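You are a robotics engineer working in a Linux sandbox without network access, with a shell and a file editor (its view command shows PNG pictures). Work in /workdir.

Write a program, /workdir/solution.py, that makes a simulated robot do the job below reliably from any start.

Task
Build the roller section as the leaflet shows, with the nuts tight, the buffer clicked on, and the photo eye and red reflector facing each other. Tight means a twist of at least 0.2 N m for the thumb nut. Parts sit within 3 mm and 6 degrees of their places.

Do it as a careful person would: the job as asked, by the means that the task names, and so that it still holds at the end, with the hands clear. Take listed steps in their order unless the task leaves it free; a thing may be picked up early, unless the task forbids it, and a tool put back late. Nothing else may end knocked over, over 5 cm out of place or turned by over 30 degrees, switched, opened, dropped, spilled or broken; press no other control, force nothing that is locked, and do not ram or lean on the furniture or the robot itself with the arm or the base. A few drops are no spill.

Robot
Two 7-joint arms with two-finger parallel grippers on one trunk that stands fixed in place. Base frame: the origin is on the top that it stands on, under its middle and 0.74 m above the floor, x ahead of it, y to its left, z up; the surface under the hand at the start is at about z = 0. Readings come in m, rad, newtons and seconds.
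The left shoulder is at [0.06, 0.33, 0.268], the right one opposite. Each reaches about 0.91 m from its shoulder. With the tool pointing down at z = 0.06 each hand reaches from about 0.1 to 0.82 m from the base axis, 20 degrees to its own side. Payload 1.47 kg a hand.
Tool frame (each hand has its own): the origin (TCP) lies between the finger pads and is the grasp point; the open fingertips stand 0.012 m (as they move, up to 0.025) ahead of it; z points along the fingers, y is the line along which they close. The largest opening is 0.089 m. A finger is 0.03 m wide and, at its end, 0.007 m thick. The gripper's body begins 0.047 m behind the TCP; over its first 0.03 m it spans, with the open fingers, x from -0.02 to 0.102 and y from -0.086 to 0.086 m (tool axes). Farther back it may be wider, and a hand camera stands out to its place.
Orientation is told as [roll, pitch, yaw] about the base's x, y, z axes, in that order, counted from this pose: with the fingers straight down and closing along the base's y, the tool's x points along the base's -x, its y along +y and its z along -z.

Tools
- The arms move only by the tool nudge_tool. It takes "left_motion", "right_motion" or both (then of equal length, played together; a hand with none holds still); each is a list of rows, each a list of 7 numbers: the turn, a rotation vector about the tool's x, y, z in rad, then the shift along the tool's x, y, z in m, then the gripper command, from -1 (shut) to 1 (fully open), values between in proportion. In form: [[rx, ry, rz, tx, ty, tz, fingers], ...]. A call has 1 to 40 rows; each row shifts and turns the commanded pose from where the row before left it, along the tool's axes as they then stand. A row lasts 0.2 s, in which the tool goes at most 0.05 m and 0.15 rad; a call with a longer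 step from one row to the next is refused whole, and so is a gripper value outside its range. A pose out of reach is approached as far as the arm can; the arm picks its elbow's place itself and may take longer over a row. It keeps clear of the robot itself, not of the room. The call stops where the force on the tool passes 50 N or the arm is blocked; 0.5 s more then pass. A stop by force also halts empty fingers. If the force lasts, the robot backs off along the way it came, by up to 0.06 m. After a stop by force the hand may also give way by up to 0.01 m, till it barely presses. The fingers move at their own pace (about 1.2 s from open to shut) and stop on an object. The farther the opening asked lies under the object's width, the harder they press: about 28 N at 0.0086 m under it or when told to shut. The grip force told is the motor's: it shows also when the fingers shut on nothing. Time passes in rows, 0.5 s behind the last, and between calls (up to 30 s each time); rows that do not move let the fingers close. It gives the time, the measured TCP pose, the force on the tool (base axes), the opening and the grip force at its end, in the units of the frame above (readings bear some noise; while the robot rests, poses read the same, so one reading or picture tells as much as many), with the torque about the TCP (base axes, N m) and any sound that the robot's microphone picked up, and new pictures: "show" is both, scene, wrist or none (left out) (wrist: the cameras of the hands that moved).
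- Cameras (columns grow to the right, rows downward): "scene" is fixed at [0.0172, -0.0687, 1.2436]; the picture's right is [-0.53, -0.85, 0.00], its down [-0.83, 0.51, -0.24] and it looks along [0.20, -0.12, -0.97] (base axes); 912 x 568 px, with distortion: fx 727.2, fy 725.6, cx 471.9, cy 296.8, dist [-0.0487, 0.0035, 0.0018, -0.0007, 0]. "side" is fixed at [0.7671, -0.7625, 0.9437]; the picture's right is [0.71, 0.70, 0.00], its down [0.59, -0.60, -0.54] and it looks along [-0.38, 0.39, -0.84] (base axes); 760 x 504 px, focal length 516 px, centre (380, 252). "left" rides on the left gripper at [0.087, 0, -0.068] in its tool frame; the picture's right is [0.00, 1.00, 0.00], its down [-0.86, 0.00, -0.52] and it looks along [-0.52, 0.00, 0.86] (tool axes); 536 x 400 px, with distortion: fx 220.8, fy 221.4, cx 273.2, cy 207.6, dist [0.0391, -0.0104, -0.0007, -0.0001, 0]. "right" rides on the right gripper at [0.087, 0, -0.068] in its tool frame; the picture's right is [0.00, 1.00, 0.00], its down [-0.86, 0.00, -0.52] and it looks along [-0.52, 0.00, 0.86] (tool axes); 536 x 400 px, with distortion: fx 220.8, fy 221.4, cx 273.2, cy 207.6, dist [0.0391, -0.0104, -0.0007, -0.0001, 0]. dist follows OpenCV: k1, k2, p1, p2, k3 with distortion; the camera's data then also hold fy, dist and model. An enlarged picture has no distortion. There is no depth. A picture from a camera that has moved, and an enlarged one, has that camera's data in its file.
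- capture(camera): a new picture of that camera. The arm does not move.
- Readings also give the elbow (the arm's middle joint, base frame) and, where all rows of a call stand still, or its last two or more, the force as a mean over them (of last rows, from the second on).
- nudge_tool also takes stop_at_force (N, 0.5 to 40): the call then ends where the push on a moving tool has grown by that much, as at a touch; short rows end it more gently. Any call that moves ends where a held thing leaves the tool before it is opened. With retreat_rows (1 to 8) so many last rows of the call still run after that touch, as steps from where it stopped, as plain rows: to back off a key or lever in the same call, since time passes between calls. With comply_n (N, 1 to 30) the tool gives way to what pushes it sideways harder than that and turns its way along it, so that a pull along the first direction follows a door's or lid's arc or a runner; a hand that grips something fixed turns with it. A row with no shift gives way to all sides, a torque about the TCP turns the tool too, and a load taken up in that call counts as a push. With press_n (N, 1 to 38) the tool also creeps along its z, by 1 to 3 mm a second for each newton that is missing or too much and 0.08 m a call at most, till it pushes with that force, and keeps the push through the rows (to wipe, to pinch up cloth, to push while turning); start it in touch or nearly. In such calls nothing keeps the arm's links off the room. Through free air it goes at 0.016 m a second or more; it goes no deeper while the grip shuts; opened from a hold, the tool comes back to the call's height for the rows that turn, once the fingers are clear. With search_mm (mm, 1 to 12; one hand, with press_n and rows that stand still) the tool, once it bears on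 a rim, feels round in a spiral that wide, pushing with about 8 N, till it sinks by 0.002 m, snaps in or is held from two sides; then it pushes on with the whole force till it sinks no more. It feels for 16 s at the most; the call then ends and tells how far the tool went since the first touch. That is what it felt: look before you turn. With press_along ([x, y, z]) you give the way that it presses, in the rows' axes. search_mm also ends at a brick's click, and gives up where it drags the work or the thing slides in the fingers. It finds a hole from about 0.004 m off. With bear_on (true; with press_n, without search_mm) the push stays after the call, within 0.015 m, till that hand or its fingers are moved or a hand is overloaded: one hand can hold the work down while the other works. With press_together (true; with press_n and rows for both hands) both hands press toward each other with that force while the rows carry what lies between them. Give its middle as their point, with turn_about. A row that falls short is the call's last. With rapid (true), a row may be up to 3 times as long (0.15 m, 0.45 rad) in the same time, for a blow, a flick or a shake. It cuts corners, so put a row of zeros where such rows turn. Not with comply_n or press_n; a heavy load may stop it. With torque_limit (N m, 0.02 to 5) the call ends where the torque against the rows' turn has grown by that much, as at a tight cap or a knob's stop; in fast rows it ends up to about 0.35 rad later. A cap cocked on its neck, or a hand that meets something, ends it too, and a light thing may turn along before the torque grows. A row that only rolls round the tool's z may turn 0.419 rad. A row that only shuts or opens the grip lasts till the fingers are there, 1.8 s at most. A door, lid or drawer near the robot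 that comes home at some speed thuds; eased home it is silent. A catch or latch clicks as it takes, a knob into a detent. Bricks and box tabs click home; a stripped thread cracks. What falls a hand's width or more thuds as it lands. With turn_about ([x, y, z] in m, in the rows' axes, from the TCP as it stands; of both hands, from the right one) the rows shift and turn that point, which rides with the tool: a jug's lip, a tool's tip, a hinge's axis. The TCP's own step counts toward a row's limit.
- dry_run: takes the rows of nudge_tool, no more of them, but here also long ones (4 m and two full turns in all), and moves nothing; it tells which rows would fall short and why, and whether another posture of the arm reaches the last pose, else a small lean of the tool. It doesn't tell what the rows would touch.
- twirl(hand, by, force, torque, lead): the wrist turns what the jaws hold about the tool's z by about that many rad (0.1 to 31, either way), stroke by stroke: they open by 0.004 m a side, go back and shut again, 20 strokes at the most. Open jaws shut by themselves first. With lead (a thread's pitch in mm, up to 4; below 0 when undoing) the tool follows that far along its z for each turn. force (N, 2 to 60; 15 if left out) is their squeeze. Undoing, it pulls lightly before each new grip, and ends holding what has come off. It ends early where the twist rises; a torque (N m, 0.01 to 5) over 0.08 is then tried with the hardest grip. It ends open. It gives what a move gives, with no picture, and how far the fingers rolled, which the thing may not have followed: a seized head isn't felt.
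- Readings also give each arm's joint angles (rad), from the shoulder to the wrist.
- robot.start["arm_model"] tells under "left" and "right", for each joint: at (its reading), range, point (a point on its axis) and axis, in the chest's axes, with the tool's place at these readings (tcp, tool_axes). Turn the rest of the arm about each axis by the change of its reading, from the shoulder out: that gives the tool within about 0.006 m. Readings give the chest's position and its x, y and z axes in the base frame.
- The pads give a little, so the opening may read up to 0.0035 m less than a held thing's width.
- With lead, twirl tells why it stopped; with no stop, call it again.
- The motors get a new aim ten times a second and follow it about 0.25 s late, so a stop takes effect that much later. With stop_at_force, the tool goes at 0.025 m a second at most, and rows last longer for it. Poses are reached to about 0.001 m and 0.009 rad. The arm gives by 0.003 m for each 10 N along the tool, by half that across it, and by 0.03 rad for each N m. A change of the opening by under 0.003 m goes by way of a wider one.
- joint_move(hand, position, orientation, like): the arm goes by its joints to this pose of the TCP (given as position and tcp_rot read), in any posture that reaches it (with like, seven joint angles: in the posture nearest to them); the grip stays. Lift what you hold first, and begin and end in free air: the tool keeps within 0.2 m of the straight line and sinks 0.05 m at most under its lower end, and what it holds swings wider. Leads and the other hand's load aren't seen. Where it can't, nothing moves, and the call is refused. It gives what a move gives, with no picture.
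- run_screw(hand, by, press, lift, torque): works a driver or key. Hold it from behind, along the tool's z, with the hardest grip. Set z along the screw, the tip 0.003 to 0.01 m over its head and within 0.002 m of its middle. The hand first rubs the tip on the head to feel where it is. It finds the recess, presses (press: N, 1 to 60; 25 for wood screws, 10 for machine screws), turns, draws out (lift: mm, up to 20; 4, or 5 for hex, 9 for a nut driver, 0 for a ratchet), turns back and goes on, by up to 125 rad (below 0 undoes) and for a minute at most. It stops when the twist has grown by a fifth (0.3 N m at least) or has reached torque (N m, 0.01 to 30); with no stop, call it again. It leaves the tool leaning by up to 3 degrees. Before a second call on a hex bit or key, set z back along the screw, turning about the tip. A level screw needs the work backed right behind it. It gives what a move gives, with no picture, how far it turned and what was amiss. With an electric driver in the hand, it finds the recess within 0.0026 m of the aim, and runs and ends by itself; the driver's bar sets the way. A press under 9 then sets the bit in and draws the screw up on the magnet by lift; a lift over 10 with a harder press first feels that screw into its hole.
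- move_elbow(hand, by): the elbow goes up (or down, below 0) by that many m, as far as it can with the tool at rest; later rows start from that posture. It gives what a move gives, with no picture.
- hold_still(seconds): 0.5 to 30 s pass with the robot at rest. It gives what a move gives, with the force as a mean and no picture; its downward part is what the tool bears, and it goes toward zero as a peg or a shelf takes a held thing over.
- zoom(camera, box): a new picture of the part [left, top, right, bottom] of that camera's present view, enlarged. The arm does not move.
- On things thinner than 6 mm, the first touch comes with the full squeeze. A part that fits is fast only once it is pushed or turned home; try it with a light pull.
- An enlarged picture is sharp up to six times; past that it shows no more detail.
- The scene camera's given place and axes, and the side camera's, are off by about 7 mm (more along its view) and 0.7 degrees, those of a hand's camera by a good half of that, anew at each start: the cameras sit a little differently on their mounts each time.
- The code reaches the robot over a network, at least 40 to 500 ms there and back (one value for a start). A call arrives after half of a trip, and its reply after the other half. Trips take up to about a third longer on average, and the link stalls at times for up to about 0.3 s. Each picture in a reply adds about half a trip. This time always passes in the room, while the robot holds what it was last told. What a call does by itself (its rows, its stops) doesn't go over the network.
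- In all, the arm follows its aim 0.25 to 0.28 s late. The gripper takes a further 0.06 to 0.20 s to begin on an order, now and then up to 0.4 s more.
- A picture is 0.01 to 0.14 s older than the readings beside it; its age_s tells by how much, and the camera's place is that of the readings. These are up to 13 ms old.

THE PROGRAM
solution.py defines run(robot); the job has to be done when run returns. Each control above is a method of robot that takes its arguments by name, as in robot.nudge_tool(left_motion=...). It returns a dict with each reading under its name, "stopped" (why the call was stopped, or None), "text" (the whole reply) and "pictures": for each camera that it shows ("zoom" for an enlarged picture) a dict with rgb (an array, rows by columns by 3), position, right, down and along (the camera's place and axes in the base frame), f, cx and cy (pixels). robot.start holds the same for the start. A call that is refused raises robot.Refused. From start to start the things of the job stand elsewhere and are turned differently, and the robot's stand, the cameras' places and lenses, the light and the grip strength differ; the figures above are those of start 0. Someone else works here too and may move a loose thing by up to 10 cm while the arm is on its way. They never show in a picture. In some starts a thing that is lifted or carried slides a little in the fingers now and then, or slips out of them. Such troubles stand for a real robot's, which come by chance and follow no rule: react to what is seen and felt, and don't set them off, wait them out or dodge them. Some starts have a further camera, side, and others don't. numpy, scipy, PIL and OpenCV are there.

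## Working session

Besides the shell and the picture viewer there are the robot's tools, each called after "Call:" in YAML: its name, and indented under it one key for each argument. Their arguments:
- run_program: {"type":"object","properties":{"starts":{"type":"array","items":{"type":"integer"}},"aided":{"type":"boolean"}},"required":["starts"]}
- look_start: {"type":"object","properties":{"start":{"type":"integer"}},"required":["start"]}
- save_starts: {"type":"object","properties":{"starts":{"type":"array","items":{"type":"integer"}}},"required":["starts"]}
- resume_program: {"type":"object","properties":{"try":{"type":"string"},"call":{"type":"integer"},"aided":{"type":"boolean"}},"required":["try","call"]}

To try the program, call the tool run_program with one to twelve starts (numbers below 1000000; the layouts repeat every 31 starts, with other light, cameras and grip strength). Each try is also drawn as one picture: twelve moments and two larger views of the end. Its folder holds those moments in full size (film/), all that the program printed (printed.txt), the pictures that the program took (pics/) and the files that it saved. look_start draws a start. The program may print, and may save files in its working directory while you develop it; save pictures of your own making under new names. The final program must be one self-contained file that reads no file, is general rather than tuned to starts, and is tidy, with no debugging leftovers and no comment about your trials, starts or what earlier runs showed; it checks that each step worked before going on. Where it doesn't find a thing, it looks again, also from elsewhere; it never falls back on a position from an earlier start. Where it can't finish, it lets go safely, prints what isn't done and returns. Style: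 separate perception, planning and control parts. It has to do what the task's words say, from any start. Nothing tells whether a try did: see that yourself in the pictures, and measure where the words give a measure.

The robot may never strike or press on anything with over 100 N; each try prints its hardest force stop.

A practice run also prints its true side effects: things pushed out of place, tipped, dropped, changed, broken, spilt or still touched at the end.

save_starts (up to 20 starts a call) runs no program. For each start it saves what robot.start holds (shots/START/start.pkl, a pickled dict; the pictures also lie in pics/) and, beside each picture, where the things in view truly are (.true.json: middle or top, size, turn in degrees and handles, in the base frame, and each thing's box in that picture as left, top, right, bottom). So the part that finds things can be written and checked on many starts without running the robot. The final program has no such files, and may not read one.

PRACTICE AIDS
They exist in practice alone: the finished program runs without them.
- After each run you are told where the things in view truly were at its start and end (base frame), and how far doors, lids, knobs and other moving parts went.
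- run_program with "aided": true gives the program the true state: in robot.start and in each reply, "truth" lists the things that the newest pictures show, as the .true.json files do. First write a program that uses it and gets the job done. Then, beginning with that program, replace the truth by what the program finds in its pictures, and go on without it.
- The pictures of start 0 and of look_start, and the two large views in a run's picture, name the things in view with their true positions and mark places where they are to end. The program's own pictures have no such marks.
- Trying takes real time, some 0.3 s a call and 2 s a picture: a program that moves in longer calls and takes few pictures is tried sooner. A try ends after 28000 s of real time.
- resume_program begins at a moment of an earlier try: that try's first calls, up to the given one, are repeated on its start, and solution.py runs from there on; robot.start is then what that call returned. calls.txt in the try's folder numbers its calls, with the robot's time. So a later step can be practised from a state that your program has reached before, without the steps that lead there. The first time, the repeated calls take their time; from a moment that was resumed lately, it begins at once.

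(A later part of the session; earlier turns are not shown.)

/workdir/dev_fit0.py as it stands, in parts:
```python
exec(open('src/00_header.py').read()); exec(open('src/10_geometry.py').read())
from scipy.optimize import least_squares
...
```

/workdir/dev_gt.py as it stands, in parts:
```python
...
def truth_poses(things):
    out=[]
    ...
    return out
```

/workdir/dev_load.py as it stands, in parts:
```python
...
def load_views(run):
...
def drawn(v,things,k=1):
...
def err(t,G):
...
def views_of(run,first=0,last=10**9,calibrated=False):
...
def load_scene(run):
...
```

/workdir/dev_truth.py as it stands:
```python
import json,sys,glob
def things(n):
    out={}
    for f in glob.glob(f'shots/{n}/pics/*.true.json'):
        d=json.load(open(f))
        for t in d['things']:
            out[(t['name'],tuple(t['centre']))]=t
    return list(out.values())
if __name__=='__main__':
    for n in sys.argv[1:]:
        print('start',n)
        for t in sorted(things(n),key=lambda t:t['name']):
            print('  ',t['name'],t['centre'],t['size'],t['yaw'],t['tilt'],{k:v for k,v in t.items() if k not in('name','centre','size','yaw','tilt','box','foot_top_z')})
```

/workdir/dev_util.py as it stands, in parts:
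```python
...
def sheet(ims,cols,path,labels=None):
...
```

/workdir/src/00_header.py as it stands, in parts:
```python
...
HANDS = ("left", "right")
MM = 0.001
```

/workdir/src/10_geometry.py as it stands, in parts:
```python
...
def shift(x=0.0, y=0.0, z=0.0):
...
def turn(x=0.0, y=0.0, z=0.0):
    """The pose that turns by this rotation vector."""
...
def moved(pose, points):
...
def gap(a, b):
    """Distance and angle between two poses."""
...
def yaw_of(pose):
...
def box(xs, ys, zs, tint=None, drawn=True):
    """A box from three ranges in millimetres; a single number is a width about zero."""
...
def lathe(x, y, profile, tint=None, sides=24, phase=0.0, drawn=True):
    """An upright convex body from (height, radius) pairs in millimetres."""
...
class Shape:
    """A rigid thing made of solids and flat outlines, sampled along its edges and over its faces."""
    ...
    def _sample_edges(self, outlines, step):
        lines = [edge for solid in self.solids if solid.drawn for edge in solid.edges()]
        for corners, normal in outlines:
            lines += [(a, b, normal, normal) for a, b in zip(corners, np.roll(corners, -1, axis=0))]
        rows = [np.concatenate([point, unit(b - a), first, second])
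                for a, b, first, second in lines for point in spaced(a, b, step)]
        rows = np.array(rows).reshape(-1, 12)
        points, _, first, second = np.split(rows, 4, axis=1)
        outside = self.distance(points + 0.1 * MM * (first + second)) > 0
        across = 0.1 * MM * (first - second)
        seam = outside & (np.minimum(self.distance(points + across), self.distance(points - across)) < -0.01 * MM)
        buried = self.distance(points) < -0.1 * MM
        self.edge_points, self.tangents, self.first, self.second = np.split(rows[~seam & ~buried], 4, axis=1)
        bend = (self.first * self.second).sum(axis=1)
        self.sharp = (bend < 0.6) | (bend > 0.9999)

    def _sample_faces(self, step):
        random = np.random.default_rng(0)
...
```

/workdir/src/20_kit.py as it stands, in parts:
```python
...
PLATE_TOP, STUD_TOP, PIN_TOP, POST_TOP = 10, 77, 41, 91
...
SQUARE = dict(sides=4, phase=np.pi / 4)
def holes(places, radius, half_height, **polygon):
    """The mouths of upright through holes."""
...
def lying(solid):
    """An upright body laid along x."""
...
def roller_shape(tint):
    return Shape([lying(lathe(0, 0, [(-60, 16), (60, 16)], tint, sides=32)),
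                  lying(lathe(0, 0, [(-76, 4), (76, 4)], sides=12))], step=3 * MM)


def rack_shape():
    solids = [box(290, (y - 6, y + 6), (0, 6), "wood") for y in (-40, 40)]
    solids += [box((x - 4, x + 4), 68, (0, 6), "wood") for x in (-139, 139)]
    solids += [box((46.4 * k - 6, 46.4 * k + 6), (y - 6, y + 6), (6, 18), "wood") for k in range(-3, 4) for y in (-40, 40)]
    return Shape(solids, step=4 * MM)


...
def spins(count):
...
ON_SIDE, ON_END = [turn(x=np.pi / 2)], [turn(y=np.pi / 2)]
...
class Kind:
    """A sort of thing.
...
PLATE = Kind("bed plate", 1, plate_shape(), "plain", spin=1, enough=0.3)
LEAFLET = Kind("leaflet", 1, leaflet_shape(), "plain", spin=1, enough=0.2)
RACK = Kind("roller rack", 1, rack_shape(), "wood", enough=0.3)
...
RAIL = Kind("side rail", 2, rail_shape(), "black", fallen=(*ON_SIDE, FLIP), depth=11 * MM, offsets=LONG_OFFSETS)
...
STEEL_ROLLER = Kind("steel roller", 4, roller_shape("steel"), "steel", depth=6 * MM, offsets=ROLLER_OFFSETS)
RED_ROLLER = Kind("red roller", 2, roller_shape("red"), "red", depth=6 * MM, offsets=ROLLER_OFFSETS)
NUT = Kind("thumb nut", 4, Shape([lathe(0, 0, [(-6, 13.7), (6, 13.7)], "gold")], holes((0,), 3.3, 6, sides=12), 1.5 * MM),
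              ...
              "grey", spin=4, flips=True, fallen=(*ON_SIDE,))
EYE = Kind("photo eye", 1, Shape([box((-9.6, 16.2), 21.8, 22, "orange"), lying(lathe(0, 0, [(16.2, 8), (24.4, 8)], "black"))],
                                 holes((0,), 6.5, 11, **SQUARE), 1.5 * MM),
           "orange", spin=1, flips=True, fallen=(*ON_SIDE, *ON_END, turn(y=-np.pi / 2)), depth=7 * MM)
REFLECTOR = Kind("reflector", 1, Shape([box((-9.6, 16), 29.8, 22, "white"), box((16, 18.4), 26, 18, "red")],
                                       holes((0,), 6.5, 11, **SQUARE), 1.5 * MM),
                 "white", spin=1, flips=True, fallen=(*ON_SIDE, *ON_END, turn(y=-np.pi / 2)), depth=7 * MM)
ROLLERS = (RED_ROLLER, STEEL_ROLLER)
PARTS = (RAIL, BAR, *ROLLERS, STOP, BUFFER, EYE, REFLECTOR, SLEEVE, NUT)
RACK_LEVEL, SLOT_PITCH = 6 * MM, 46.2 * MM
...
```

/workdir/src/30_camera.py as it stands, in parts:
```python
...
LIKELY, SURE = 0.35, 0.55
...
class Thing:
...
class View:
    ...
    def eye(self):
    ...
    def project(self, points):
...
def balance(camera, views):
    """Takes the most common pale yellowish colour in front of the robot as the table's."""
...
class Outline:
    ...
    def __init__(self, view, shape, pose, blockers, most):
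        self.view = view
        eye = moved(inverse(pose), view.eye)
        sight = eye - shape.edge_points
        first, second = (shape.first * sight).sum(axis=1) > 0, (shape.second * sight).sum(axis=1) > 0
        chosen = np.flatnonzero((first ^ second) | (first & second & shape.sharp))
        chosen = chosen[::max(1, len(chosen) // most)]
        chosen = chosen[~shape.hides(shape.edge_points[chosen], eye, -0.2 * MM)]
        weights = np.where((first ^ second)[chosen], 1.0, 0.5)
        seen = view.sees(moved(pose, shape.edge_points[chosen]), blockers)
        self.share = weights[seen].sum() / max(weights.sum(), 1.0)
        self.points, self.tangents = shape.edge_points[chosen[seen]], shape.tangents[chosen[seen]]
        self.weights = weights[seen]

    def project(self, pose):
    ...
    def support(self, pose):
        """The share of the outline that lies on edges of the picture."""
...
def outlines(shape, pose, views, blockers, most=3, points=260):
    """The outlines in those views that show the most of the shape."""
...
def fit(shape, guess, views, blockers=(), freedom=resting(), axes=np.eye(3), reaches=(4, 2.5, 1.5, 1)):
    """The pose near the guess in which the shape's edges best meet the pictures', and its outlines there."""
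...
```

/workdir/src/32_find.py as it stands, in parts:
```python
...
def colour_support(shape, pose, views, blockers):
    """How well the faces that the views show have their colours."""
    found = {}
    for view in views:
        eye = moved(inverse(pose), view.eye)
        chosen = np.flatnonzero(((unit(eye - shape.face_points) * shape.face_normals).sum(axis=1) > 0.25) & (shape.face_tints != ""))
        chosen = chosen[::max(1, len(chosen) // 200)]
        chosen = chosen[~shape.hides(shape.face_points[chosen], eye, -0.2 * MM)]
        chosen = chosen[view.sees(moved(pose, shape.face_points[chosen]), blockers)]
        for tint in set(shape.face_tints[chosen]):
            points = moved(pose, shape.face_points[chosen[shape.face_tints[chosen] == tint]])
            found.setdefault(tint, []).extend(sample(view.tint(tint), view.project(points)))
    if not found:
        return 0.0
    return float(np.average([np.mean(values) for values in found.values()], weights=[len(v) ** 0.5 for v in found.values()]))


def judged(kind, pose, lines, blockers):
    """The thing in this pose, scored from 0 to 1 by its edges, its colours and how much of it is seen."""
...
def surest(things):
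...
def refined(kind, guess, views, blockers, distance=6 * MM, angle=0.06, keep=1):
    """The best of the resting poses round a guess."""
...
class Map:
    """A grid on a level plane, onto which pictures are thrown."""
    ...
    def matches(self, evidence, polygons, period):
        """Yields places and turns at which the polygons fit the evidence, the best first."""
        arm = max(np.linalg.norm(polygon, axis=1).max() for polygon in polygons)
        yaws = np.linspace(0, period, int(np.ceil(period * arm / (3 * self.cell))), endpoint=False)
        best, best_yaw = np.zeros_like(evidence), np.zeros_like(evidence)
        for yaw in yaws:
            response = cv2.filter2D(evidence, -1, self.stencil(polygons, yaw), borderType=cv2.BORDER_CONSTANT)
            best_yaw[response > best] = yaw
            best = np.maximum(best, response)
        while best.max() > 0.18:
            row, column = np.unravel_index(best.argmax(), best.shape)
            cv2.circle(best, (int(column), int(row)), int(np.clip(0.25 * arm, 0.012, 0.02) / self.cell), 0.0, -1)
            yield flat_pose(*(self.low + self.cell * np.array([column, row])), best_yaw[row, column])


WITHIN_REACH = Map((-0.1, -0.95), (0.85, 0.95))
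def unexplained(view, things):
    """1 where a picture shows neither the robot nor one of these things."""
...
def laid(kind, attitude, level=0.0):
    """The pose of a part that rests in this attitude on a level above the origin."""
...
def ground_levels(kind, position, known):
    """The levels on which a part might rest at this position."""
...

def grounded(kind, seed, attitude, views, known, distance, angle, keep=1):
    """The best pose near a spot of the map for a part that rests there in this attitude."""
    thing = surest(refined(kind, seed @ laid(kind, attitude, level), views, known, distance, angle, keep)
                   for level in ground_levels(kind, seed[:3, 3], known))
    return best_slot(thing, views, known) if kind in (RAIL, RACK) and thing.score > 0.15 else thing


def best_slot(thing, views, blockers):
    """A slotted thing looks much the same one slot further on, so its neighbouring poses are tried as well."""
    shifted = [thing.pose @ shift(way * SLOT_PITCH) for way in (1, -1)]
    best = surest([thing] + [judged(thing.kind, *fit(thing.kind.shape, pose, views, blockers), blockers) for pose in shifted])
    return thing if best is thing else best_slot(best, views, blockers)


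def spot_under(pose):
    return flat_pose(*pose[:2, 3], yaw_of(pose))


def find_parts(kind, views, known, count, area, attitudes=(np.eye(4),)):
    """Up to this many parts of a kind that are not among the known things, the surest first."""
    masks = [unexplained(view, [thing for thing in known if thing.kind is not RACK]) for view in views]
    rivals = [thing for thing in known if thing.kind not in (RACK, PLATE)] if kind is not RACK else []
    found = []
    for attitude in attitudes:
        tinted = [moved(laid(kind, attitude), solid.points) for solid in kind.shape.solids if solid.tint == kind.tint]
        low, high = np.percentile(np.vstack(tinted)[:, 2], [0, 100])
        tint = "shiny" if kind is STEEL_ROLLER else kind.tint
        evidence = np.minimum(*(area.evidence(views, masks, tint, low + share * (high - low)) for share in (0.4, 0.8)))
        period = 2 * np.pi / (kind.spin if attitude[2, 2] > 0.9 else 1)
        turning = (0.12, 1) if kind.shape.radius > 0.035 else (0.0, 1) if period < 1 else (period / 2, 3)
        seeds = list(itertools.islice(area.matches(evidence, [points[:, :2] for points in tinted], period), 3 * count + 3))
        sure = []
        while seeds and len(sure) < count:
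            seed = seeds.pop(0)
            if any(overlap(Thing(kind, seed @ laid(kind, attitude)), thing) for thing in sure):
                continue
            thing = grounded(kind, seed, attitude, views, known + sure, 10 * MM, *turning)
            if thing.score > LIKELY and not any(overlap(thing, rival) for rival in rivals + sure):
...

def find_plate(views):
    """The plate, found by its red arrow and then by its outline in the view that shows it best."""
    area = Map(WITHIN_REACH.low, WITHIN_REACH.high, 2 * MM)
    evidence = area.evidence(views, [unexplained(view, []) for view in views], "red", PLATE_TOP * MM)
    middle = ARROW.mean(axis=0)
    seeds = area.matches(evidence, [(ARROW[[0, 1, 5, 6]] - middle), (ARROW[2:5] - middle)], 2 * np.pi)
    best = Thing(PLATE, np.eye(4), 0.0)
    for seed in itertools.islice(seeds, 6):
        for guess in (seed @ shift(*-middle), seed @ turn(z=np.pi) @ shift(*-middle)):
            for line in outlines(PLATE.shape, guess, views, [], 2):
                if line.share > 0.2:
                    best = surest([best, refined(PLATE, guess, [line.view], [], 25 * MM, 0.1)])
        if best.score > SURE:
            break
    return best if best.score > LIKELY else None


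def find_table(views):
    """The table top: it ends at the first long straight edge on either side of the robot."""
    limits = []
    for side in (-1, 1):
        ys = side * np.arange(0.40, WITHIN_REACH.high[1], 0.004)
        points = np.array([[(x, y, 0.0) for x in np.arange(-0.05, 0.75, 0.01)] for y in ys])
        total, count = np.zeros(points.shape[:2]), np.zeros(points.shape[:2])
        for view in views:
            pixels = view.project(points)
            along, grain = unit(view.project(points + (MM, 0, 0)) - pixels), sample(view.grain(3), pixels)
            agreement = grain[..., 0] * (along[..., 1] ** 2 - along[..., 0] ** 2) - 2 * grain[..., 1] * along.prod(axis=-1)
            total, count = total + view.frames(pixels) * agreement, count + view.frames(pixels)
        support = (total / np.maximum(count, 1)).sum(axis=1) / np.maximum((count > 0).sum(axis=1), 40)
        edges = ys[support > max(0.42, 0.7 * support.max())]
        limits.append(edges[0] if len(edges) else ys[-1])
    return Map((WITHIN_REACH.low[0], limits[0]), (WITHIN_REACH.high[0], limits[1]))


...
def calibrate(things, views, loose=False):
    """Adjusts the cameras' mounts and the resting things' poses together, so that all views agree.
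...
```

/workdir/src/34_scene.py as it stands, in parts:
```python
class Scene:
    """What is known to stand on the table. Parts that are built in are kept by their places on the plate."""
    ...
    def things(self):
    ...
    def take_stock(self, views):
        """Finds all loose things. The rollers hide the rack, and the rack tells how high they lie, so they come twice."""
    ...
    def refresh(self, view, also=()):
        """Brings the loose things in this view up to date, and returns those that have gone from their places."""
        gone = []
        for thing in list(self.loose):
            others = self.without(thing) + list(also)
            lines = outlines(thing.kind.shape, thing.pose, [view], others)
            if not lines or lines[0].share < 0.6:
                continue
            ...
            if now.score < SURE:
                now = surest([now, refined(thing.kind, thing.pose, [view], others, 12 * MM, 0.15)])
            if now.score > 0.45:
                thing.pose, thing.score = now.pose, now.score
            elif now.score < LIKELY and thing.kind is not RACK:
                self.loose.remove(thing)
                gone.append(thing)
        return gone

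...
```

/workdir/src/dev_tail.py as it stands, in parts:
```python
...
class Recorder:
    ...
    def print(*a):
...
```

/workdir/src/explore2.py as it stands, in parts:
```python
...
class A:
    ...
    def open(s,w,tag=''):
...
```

View /workdir/pics/s.png

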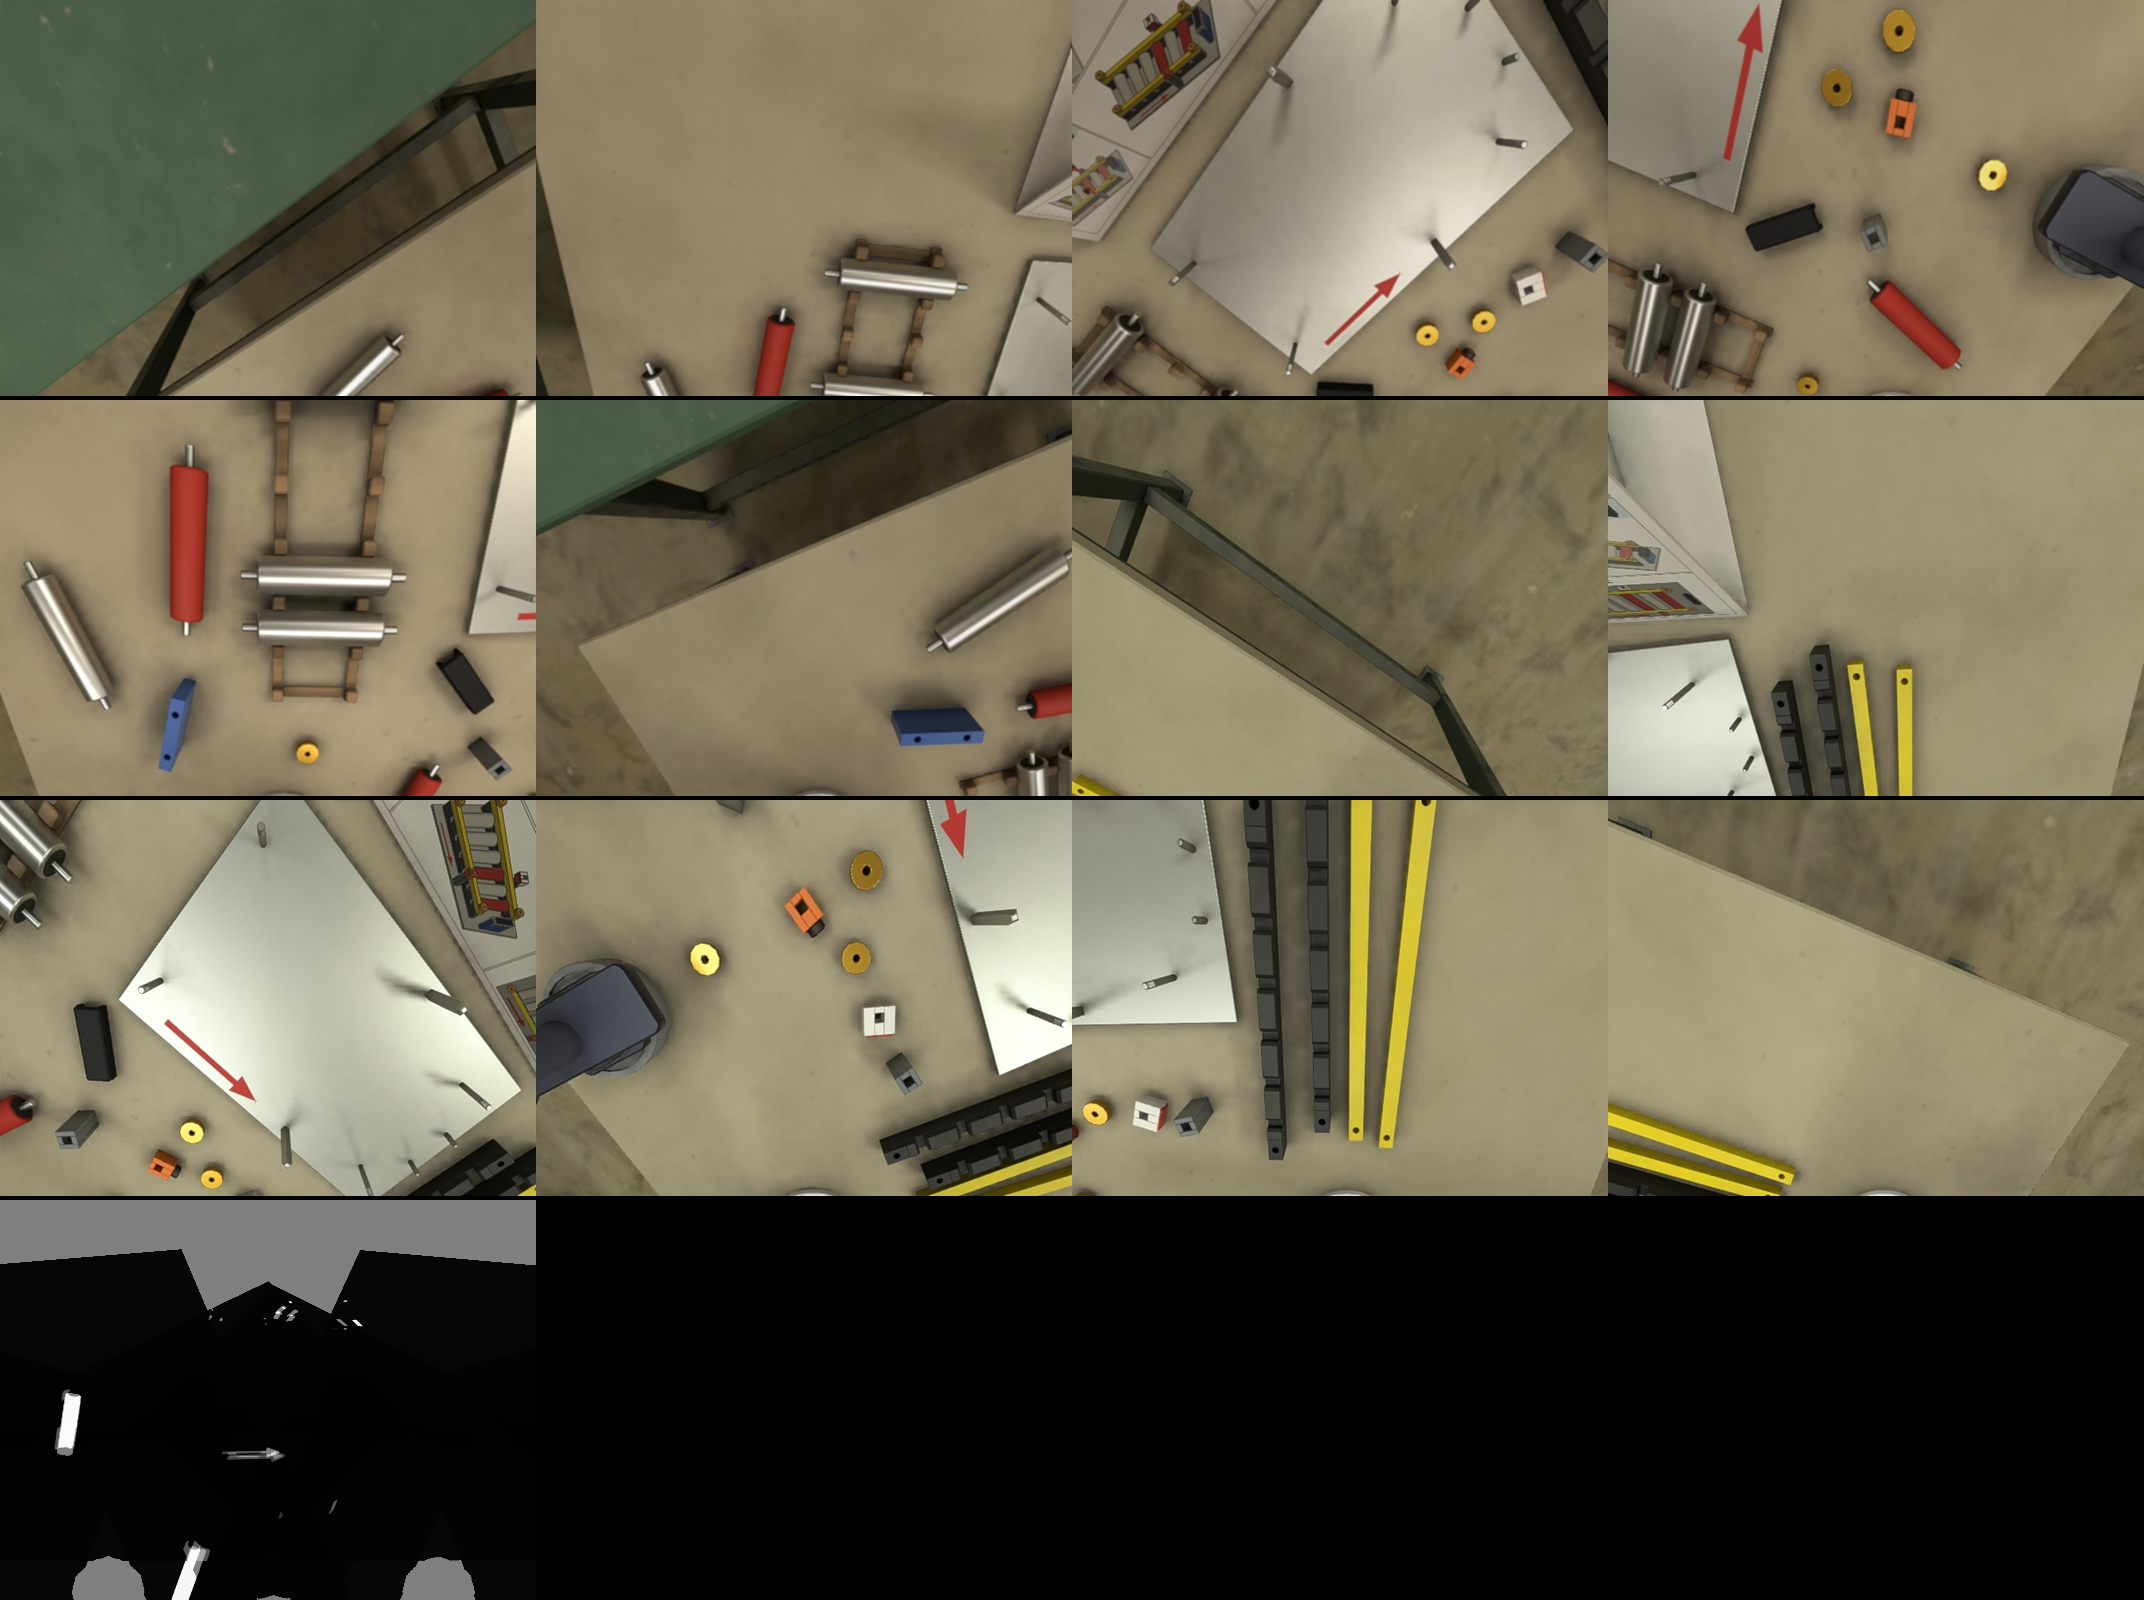

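```bash
cd /workdir && cat > dev_edit.py <<'E'
def sub(path,a,b,n=1):
    s=open(path).read(); assert a in s,(path,a); open(path,'w').write(s.replace(a,b) if n==0 else s.replace(a,b,n))
def cut(path,start,end,new):
    s=open(path).read(); a=s.index(start); b=len(s) if end is None else s.index(end,a); open(path,'w').write(s[:a]+new+s[b:])
E
./py - <<'E'
from dev_edit import *
cut('src/32_find.py','def find_plate(','def find_table(','''def find_plate(views):
    """The plate, found by its grey face and then, either way round, by its outline in the views that show it best."""
    area = Map(WITHIN_REACH.low, WITHIN_REACH.high, 6 * MM)
    evidence = area.evidence(views, [unexplained(view, []) for view in views], "plain", PLATE_TOP * MM)
    best = Thing(PLATE, np.eye(4), 0.0)
    for seed in itertools.islice(area.matches(evidence, [PLATE.shape.solids[0].points[:, :2]], np.pi), 8):
        for guess in (seed, seed @ turn(z=np.pi)):
            for line in outlines(PLATE.shape, guess, views, [], 2):
                if line.share > 0.3:
                    best = surest([best, refined(PLATE, guess, [line.view], [], 25 * MM, 0.1)])
        if best.score > SURE:
            break
    return best if best.score > LIKELY else None


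''')
sub('src/32_find.py','int(np.clip(0.25 * arm, 0.012, 0.02) / self.cell)','int(max(4, min(0.25 * arm, 0.02) / self.cell))')
E
cat > /tmp/g.py <<'E'
exec(open('dev_load.py').read())
for run in sys.argv[1:]:
    cams,V=(load_views if run<'014' else views_of)(run); V=V[:12]; t0=time.time();G=truth_poses(dev_truth.things(int(run.split('start')[1])%31))
    for h in HANDS: balance(cams[h],[v for v in V if v.hand==h])
    p=find_plate(V); q=refined(PLATE,p.pose@turn(z=np.pi),[outlines(PLATE.shape,p.pose,V,[])[0].view],[],0.02,0.05)
    print(run,round(p.score,2),round(q.score,2),err(p,G),round(time.time()-t0,1))
E
./py /tmp/g.py 014_start{5,8,9} 013_start{0,1,2,3,4,6,7,12}
cat > /tmp/h.py <<'E'
exec(open('dev_load.py').read())
run=sys.argv[1]
sc,cams=load_scene(run); cams,V=views_of(run,last=41,calibrated=True); G=truth_poses(dev_truth.things(int(run.split('start')[1])%31))
print([(t.kind.name,round(t.score,2),err(t,G)) for t in sc.things])
for k,g in G:
    if k is STEEL_ROLLER:
        others=[t for t in sc.things if gap(t.pose,g)[0]>0.01]
        pose,lines=fit(k.shape,g,V,others)
        print(g[:3,3],'%.2f e%s c%.2f sh%s'%(judged(k,pose,lines,others).score,np.array([l.support(pose) for l in lines]),colour_support(k.shape,pose,[l.view for l in lines],others),np.array([l.share for l in lines])))
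masks=[unexplained(v,[t for t in sc.things if t.kind not in (RACK,STEEL_ROLLER)]) for v in V]
ims=[np.ascontiguousarray((sc.table.evidence(V,masks,t,0.02).T[::-1,::-1]+1)*127) for t in('shiny','steel')]
sheet(ims+[drawn(V[i],sc.things) for i in (1,4)],2,'pics/s.png')
E
./py /tmp/h.py 014_start5
```

```text
014_start5 0.82 0.41 1.5/0 1.7
014_start8 0.84 0.19 7.2/0 1.3
014_start9 0.75 0.16 3.8/0 1.2
013_start0 0.79 0.21 11.6/0 1.3
013_start1 0.84 0.34 6.2/1 1.4
013_start2 0.75 0.39 1.0/0 1.3
013_start3 0.65 0.27 2.5/0 1.3
013_start4 0.85 0.35 1.8/1 1.6
013_start6 0.85 0.34 3.9/1 1.2
013_start7 0.9 0.4 5.1/0 1.2
013_start12 0.83 0.34 6.5/0 1.3
[('bed plate', 0.83, '0.4/0'), ('leaflet', 0.83, ''), ('side rail', 0.77, '0.6/0'), ('side rail', 0.71, '0.4/0'), ('guide bar', 0.75, '0.3/1'), ('guide bar', 0.72, '0.5/0'), ('red roller', 0.7, '0.1/0'), ('red roller', 0.59, '0.5/0'), ('steel roller', 0.65, '1.4/1'), ('steel roller', 0.64, '1.1/1'), ('steel roller', 0.63, '1.5/1'), ('roller rack', 0.43, ''), ('end stop', 0.84, '0.6/0'), ('buffer', 0.81, ''), ('photo eye', 0.74, '0.2/1'), ('reflector', 0.67, '1.4/3'), ('post sleeve', 0.83, '0.5/0'), ('post sleeve', 0.82, '0.7/1'), ('thumb nut', 0.57, ''), ('thumb nut', 0.53, ''), ('thumb nut', 0.51, ''), ('thumb nut', 0.47, '')]
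[0.2  0.27 0.02] 0.62 e[0.59 0.66 0.59] c0.93 sh[1.   0.72 0.12]
[0.29 0.27 0.02] 0.62 e[0.56 0.65 0.65] c0.83 sh[0.95 1.   0.42]
[0.65 0.36 0.02] 0.41 e[0.53] c0.58 sh[1.]
[0.25 0.27 0.02] 0.65 e[0.71 0.48 0.66] c0.97 sh[1.   0.81 0.3 ]
```

View /workdir/pics/s.png

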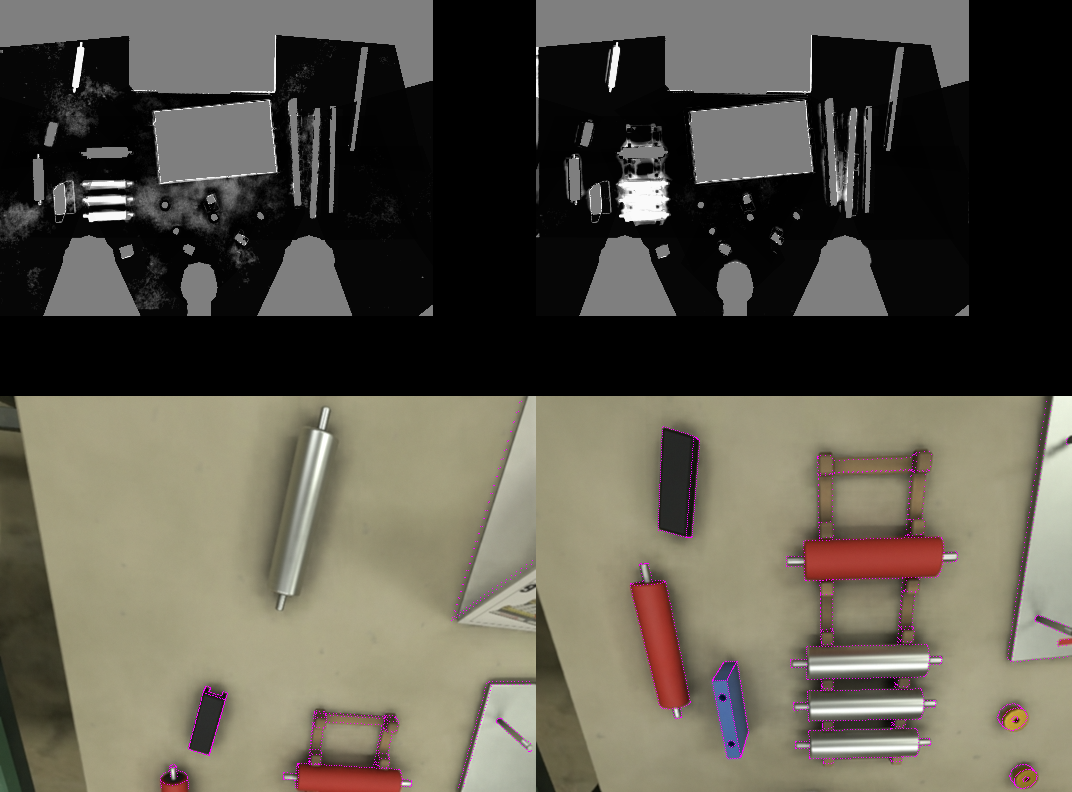

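```bash
cd /workdir && ./py - <<'E'
from dev_edit import *
sub('src/10_geometry.py','''        self.sharp = (bend < 0.6) | (bend > 0.9999)
''','''        self.sharp = (bend < 0.6) | (bend > 0.9999)
        mirrored = np.concatenate([[False] * len(self.sharp)]) 
''')
sub('src/10_geometry.py','''        mirrored = np.concatenate([[False] * len(self.sharp)]) 
''','''        self.edge_weights = np.ones(len(self.sharp))
''')
sub('src/20_kit.py','''    return Shape([lying(lathe(0, 0, [(-60, 16), (60, 16)], tint, sides=32)),
                  lying(lathe(0, 0, [(-76, 4), (76, 4)], sides=12))], step=3 * MM)
''','''    """A steel roller's sides mirror the table, so they count for less than its ends and its axle."""
    shape = Shape([lying(lathe(0, 0, [(-60, 16), (60, 16)], tint, sides=32)),
                   lying(lathe(0, 0, [(-76, 4), (76, 4)], sides=12))], step=2.5 * MM)
    if tint == "steel":
        shape.edge_weights[np.abs(shape.edge_points[:, 0]) < 59.9 * MM] = 0.25
    return shape
''')
sub('src/30_camera.py','weights = np.where((first ^ second)[chosen], 1.0, 0.5)','weights = np.where((first ^ second)[chosen], 1.0, 0.5) * shape.edge_weights[chosen]')
sub('src/32_find.py','.sum(axis=1) > 0.25) &','.sum(axis=1) > 0.5) &')
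E
cat > /tmp/f.py <<'E'
exec(open('dev_load.py').read())
for run in sys.argv[1:]:
    cams,V=load_views(run) if run<'014' else views_of(run,last=39); t0=time.time();G=truth_poses(dev_truth.things(int(run.split('start')[1])%31))
    for h in HANDS: balance(cams[h],[v for v in V[:12] if v.hand==h])
    p=find_plate(V[:12]); calibrate([p],V[:12],True); sc=Scene(p,V[:12])
    if len(V)>12: calibrate([p],V,True)
    sc.take_stock(V); out=''
    for k in (PLATE,LEAFLET,RACK)+PARTS:
        f=[t for t in sc.things if t.kind is k]
        out+=f' | {k.name.split()[-1][:4]} '+' '.join('%.2f:%s'%(t.score,err(t,G).split('/')[0]) for t in f)+(' MISSING' if len(f)<k.count else '')
    print(run,out,round(time.time()-t0,1))
    if len(sys.argv)==2: sheet([drawn(v,sc.things) for v in V[:12]],3,f'pics/s.png')
E
(./py /tmp/f.py 014_start{5,8,9} 013_start{0,1} > /tmp/o1 2>&1 &  ./py /tmp/f.py 013_start{2,3,4,6,7,12} > /tmp/o2 2>&1; wait); cat /tmp/o1 /tmp/o2
```

```text
014_start5  | plat 0.82:0.5 | leaf 0.86: | rack 0.43: | rail 0.77:0.2 0.71:0.8 | bar 0.75:0.3 0.72:0.3 | roll 0.71:0.1 0.58:0.4 | roll 0.62:1.4 0.59:1.1 0.59:1.5 MISSING | stop 0.84:0.5 | buff 0.81: | eye 0.75:0.2 | refl 0.67:1.4 | slee 0.83:0.5 0.82:0.7 | nut 0.57: 0.53: 0.51: 0.50: 36.5
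014_start8  | plat 0.84:0.4 | leaf 0.55: | rack 0.47: | rail 0.77:1.7 0.76:1.5 | bar 0.93:1.1 0.73:0.6 | roll 0.64:2.0 0.66:1.7 | roll 0.55:2.5 0.53:2.0 0.52:0.9 0.51:0.9 | stop 0.72:0.4 | buff 0.71: | eye 0.78:1.1 | refl 0.55:5.6 | slee 0.77:1.0 0.71:0.9 | nut 0.60: 0.49: 0.46: 0.43: 47.6
014_start9  | plat 0.75:0.5 | leaf 0.47: | rack 0.49: | rail 0.76:1.0 0.71:0.7 | bar 0.72:0.5 0.65:0.1 | roll 0.64:0.8 0.64:0.4 | roll 0.60:0.4 0.59:1.0 0.58:1.9 0.55:0.8 | stop 0.74:0.2 | buff 0.74: | eye 0.77:0.3 | refl 0.72:0.8 | slee 0.79:0.5 0.67:0.5 | nut 0.63: 0.57: 0.56: 0.52: 30.1
013_start0  | plat 0.79:1.2 | leaf 0.89: | rack 0.54: | rail 0.83:1.0 0.80:0.7 | bar 0.83:1.4 0.73:1.7 | roll 0.72:1.2 0.56:2.8 | roll 0.69:2.2 0.57:0.9 0.57:2.0 0.55:1.6 | stop 0.62:4.1 | buff 0.77: | eye 0.73:0.4 | refl 0.80:0.8 | slee 0.86:1.3 0.83:1.3 | nut 0.70: 0.57: 0.56: 0.56: 32.9
013_start1  | plat 0.84:0.9 | leaf 0.88: | rack 0.58: | rail 0.72:1.2 0.76:1.5 | bar 0.80:1.3 0.73:0.7 | roll 0.75:1.1 0.64:1.0 | roll 0.58:2.0 0.58:1.6 0.62:2.1 0.53:1.3 | stop 0.79:1.2 | buff 0.77: | eye 0.82:1.2 | refl 0.67:0.8 | slee 0.83:1.0 0.80:1.1 | nut 0.70: 0.67: 0.58: 0.53: 34.9
013_start2  | plat 0.75:1.3 | leaf 0.76: | rack 0.54: | rail 0.70:1.3 0.67:1.4 | bar 0.70:1.3 0.68:1.5 | roll 0.75:1.7 0.59:1.1 | roll 0.69:1.2 0.62:0.3 0.60:1.1 0.60:0.4 | stop 0.87:0.8 | buff 0.70: | eye 0.83:0.2 | refl 0.71:0.9 | slee 0.86:1.2 0.67:0.7 | nut 0.70: 0.58: 0.57: 0.51: 27.8
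013_start3  | plat 0.65:0.6 | leaf 0.67: | rack 0.60: | rail 0.76:0.9 0.74:0.8 | bar 0.83:0.3 0.66:0.6 | roll 0.67:0.7 0.61:0.3 | roll 0.60:0.6 0.56:0.2 0.56:0.3 0.56:0.6 | stop 0.86:0.5 | buff 0.80: | eye 0.82:0.3 | refl 0.68:0.3 | slee 0.83:0.6 0.69:0.6 | nut 0.83: 0.79: 0.71: 0.46: 26.6
013_start4  | plat 0.85:0.7 | leaf 0.79: | rack 0.52: | rail 0.78:0.6 0.74:0.8 | bar 0.86:1.4 0.80:1.2 | roll 0.69:1.1 0.57:1.1 | roll 0.62:1.0 0.61:1.5 0.56:0.1 0.58:0.7 | stop 0.86:1.0 | buff 0.77: | eye 0.75:0.9 | refl 0.60:0.5 | slee 0.85:1.1 0.83:0.3 | nut 0.78: 0.67: 0.57: 0.51: 24.7
013_start6  | plat 0.85:1.0 | leaf 0.82: | rack 0.45: | rail 0.70:1.5 0.70:2.6 | bar 0.79:1.9 0.68:1.9 | roll 0.59:1.6 0.58:1.0 | roll 0.53:0.5 0.52:0.7 0.50:2.4 0.48:1.9 | stop 0.85:1.1 | buff 0.79: | eye 0.77:0.8 | refl 0.68:0.9 | slee 0.77:1.4 0.71:1.8 | nut 0.59: 0.55: 0.51: 0.49: 40.4
013_start7  | plat 0.90:1.0 | leaf 0.86: | rack 0.59: | rail 0.75:1.2 0.73:1.8 | bar 0.87:1.8 0.84:2.2 | roll 0.79:0.9 0.71:1.2 | roll 0.64:1.5 0.64:1.6 0.55:0.2 0.57:1.2 | stop 0.83:1.0 | buff 0.79: | eye 0.70:1.3 | refl 0.64:0.6 | slee 0.89:0.7 0.81:1.4 | nut 0.62: 0.62: 0.57: 0.55: 28.1
013_start12  | plat 0.83:0.4 | leaf 0.75: | rack 0.49: | rail 0.80:1.0 0.75:1.3 | bar 0.83:0.2 0.77:0.7 | roll 0.62:1.6 0.57:0.7 | roll 0.60:1.6 0.56:0.5 0.55:1.1 0.50:1.6 | stop 0.74:0.4 | buff 0.79: | eye 0.71:0.5 | refl 0.77:0.4 | slee 0.87:0.8 0.80:0.5 | nut 0.58: 0.56: 0.53: 0.47: 40.5
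```

```bash
cd /workdir && cat > /tmp/h.py <<'E'
exec(open('dev_load.py').read())
run='014_start5'
sc,cams=load_scene(run); cams,V=views_of(run,last=41,calibrated=True); G=truth_poses(dev_truth.things(5))
g=[g for k,g in G if k is STEEL_ROLLER][2]; k=STEEL_ROLLER
pose,lines=fit(k.shape,g,V,sc.things); print(gap(pose,g),judged(k,pose,lines,sc.things).score,[l.support(pose) for l in lines],colour_support(k.shape,pose,[l.view for l in lines],sc.things))
masks=[unexplained(v,[t for t in sc.things if t.kind not in (RACK,)]) for v in V]
ev=np.minimum(*(sc.table.evidence(V,masks,'shiny',h) for h in (0.013,0.026)))
ims=[]
for seed in itertools.islice(sc.table.matches(ev,[k.shape.solids[0].points[:,:2]],np.pi),6):
    t=grounded(k,seed,np.eye(4),V,sc.things,0.01,0.12,1); print(seed[:2,3],yaw_of(seed),t.pose[:3,3],t.score)
v=V[1]; c=v.project(g[:3,3]).astype(int)
ims.append(drawn(v,[Thing(k,pose)],3)[:700,c[0]*3-150:c[0]*3+150])
cams,V=views_of('014_start8',last=39)
for h in HANDS: balance(cams[h],[v for v in V[:12] if v.hand==h])
p=find_plate(V[:12]); calibrate([p],V[:12],True)
t=find_parts(REFLECTOR,V,[p],1,WITHIN_REACH)[0]; print(t.pose,t.score)
for l in outlines(t.kind.shape,t.pose,V,[]):
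    c=l.view.project(t.pose[:3,3]).astype(int)*4; ims.append(drawn(l.view,[t],4)[max(0,c[1]-150):c[1]+150,max(0,c[0]-150):c[0]+150])
sheet(ims,4,'pics/s.png')
E
./py /tmp/h.py
```

```text
(0.0008210206902267359, 0.0038004070085869775) 0.5191108556835572 [0.5191108556835572] 0.7584244608879089
[0.64 0.36] 0.0 [0.65 0.37 0.02] 0.3395678542907951
[0.63 0.36] 0.0 [0.63 0.36 0.02] 0.12735555070813911
[0.66 0.36] 0.0 [0.66 0.37 0.02] 0.2653046176292166
[0.2  0.27] 1.5707963705062866 [0.2  0.27 0.02] 0.5264213230051579
[0.39 0.27] 1.5707963705062866 [0.39 0.28 0.02] 1.8087159241118174e-05
[0.29 0.28] 1.5707963705062866 [0.3  0.28 0.02] 0.5549956638622116
[[-0.36  0.93 -0.    0.23]
 [-0.93 -0.36 -0.   -0.11]
 [-0.    0.    1.    0.01]
 [ 0.    0.    0.    1.  ]] 0.6010609769342586
```

View /workdir/pics/s.png

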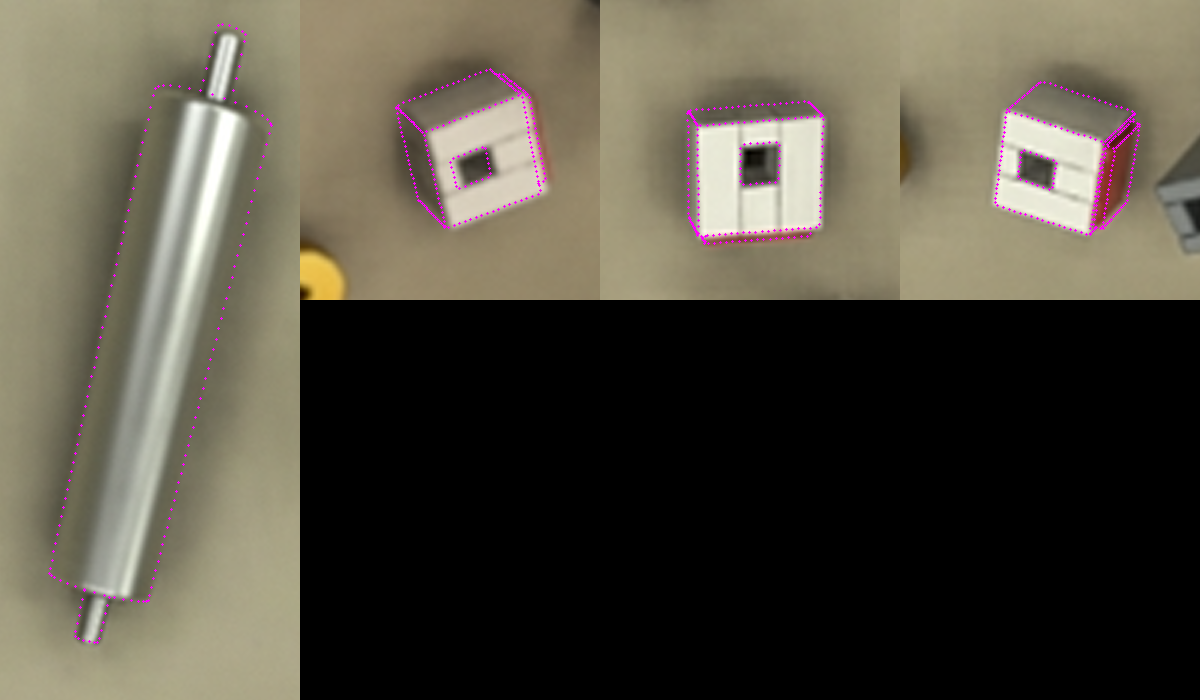

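```bash
cd /workdir && ./py - <<'E'
from dev_edit import *
cut('src/32_find.py','def grounded(','def spot_under(','''def grounded(kind, seed, attitude, views, known, distance, angle, keep=1):
    """The best pose near a spot of the map for a part that rests there in this attitude."""
    thing = surest(refined(kind, seed @ laid(kind, attitude, level), views, known, distance, angle, keep)
                   for level in ground_levels(kind, seed[:3, 3], known))
    return best_of_lookalikes(thing, views, known) if thing.score > 0.15 else thing


def best_of_lookalikes(thing, views, blockers):
    """A slotted thing looks much the same one slot further on, and a cube of a part when turned, so these are tried too."""
    kind, middle = thing.kind, moved(thing.pose, thing.kind.shape.middle)
    if kind in (RAIL, RACK):
        poses = [thing.pose @ shift(way * SLOT_PITCH) for way in (1, -1)]
    elif kind in (EYE, REFLECTOR):
        poses = [shift(*middle) @ spin @ shift(*-middle) @ thing.pose for spin in spins(4)[1:]]
    else:
        return thing
    best = surest([thing] + [refined(kind, pose, views, blockers, 4 * MM, 0.0) for pose in poses])
    return best_of_lookalikes(best, views, blockers) if best is not thing and kind in (RAIL, RACK) else best


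''')
sub('src/32_find.py','''        tinted = [moved(laid(kind, attitude), solid.points) for solid in kind.shape.solids if solid.tint == kind.tint]
        low, high = np.percentile(np.vstack(tinted)[:, 2], [0, 100])
        tint = "shiny" if kind is STEEL_ROLLER else kind.tint
''','''        tint, solids = ("shiny", HIGHLIGHT) if kind is STEEL_ROLLER else (kind.tint, kind.shape.solids)
        tinted = [moved(laid(kind, attitude), solid.points) for solid in solids if solid.tint == tint]
        low, high = np.percentile(np.vstack(tinted)[:, 2], [0, 100])
''')
sub('src/32_find.py','(0.12, 1) if kind.shape.radius > 0.035','(min(0.25, 0.018 / kind.shape.radius), 1) if kind.shape.radius > 0.035')
sub('src/20_kit.py','''RED_ROLLER = Kind(''','''HIGHLIGHT = (box(120, 18, (-4, 16), "shiny"), box(152, 6, 8, "shiny"))
RED_ROLLER = Kind(''')
sub('src/20_kit.py','''def rack_shape''','''def socketed(*solids):
    """A part that goes onto a post. Its off-centre hole tells its heading, so the hole's edges count for more."""
    shape = Shape(solids, holes((0,), 6.5, 11, **SQUARE), 1.5 * MM)
    shape.edge_weights[np.abs(shape.edge_points[:, :2]).max(axis=1) < 5 * MM] = 4.0
    return shape


def rack_shape''')
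cut('src/20_kit.py','EYE = Kind(','ROLLERS = ','''EYE = Kind("photo eye", 1, socketed(box((-9.6, 16.2), 21.8, 22, "orange"), lying(lathe(0, 0, [(16.2, 8), (24.4, 8)], "black"))),
           "orange", spin=1, flips=True, fallen=(*ON_SIDE, *ON_END, turn(y=-np.pi / 2)), depth=7 * MM)
REFLECTOR = Kind("reflector", 1, socketed(box((-9.6, 16), 29.8, 22, "white"), box((16, 18.4), 26, 18, "red")),
                 "white", spin=1, flips=True, fallen=(*ON_SIDE, *ON_END, turn(y=-np.pi / 2)), depth=7 * MM)
''')
sub('src/34_scene.py','''            if now.score > 0.45:
''','''            if thing.kind in (EYE, REFLECTOR):
                now = best_of_lookalikes(now, [view], others)
            if now.score > 0.42:
''')
sub('src/34_scene.py','now.score < LIKELY and','now.score < 0.25 and')
E
(./py /tmp/f.py 014_start{5,8,9} 013_start{0,1} > /tmp/o1 2>&1 &  ./py /tmp/f.py 013_start{2,3,4,6,7,12} > /tmp/o2 2>&1; wait); cat /tmp/o1 /tmp/o2 | cut -d'|' -f1,4,5,7,8,11,12; ./mk "dict(steps=[])"
```

```text
014_start5  | rack 0.43: | rail 0.77:0.2 0.71:0.8 | roll 0.71:0.1 0.58:0.4 | roll 0.62:1.4 0.60:1.6 0.59:1.1 MISSING | eye 0.76:0.2 | refl 0.71:1.5 
014_start8  | rack 0.45: | rail 0.77:1.7 0.76:1.5 | roll 0.63:1.7 0.66:1.7 | roll 0.54:2.4 0.53:2.2 0.51:0.7 0.50:1.5 | eye 0.78:1.1 | refl 0.58:1.3 
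014_start9  | rack 0.48: | rail 0.77:1.1 0.71:0.7 | roll 0.64:0.8 0.64:0.4 | roll 0.60:0.4 0.56:1.1 0.59:1.5 0.53:29.3 | eye 0.77:0.3 | refl 0.75:0.8 
013_start0  | rack 0.51: | rail 0.83:1.0 0.81:0.6 | roll 0.72:1.2 0.56:2.8 | roll 0.66:1.9 0.58:0.9 0.58:1.2 0.51:1.8 | eye 0.74:0.5 | refl 0.82:0.8 
013_start1  | rack 0.58: | rail 0.72:1.2 0.76:1.5 | roll 0.75:1.1 0.64:1.0 | roll 0.58:1.7 0.58:2.0 0.62:1.6 0.53:1.4 | eye 0.83:1.1 | refl 0.69:0.8 
013_start2  | rack 0.54: | rail 0.70:1.3 0.68:1.5 | roll 0.75:1.7 0.59:1.1 | roll 0.69:1.2 0.62:0.3 0.59:0.6 0.59:1.1 | eye 0.85:0.3 | refl 0.75:0.9 
013_start3  | rack 0.60: | rail 0.76:0.9 0.74:0.8 | roll 0.67:0.7 0.61:0.3 | roll 0.61:0.7 0.56:0.3 0.57:1.1 0.62:1.0 | eye 0.83:0.3 | refl 0.72:0.3 
013_start4  | rack 0.52: | rail 0.78:0.6 0.74:0.8 | roll 0.66:1.0 0.57:1.1 | roll 0.61:1.5 0.62:1.1 0.58:0.6 0.59:0.7 | eye 0.76:0.8 | refl 0.63:0.5 
013_start6  | rack 0.44: | rail 0.70:1.5 0.70:2.6 | roll 0.59:1.6 0.58:1.0 | roll 0.53:1.2 0.52:1.5 0.51:1.3 0.45:1.0 | eye 0.81:0.8 | refl 0.71:0.9 
013_start7  | rack 0.59: | rail 0.75:1.2 0.73:1.8 | roll 0.79:0.9 0.71:1.2 | roll 0.65:1.7 0.63:1.3 0.58:1.3 0.56:0.4 | eye 0.70:1.3 | refl 0.66:0.5 
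013_start12  | rack 0.49: | rail 0.80:1.0 0.75:1.3 | roll 0.62:1.6 0.57:0.7 | roll 0.60:1.6 0.55:1.1 0.57:0.5 0.50:1.3 | eye 0.73:0.5 | refl 0.79:0.4 
1857 solution.py
```

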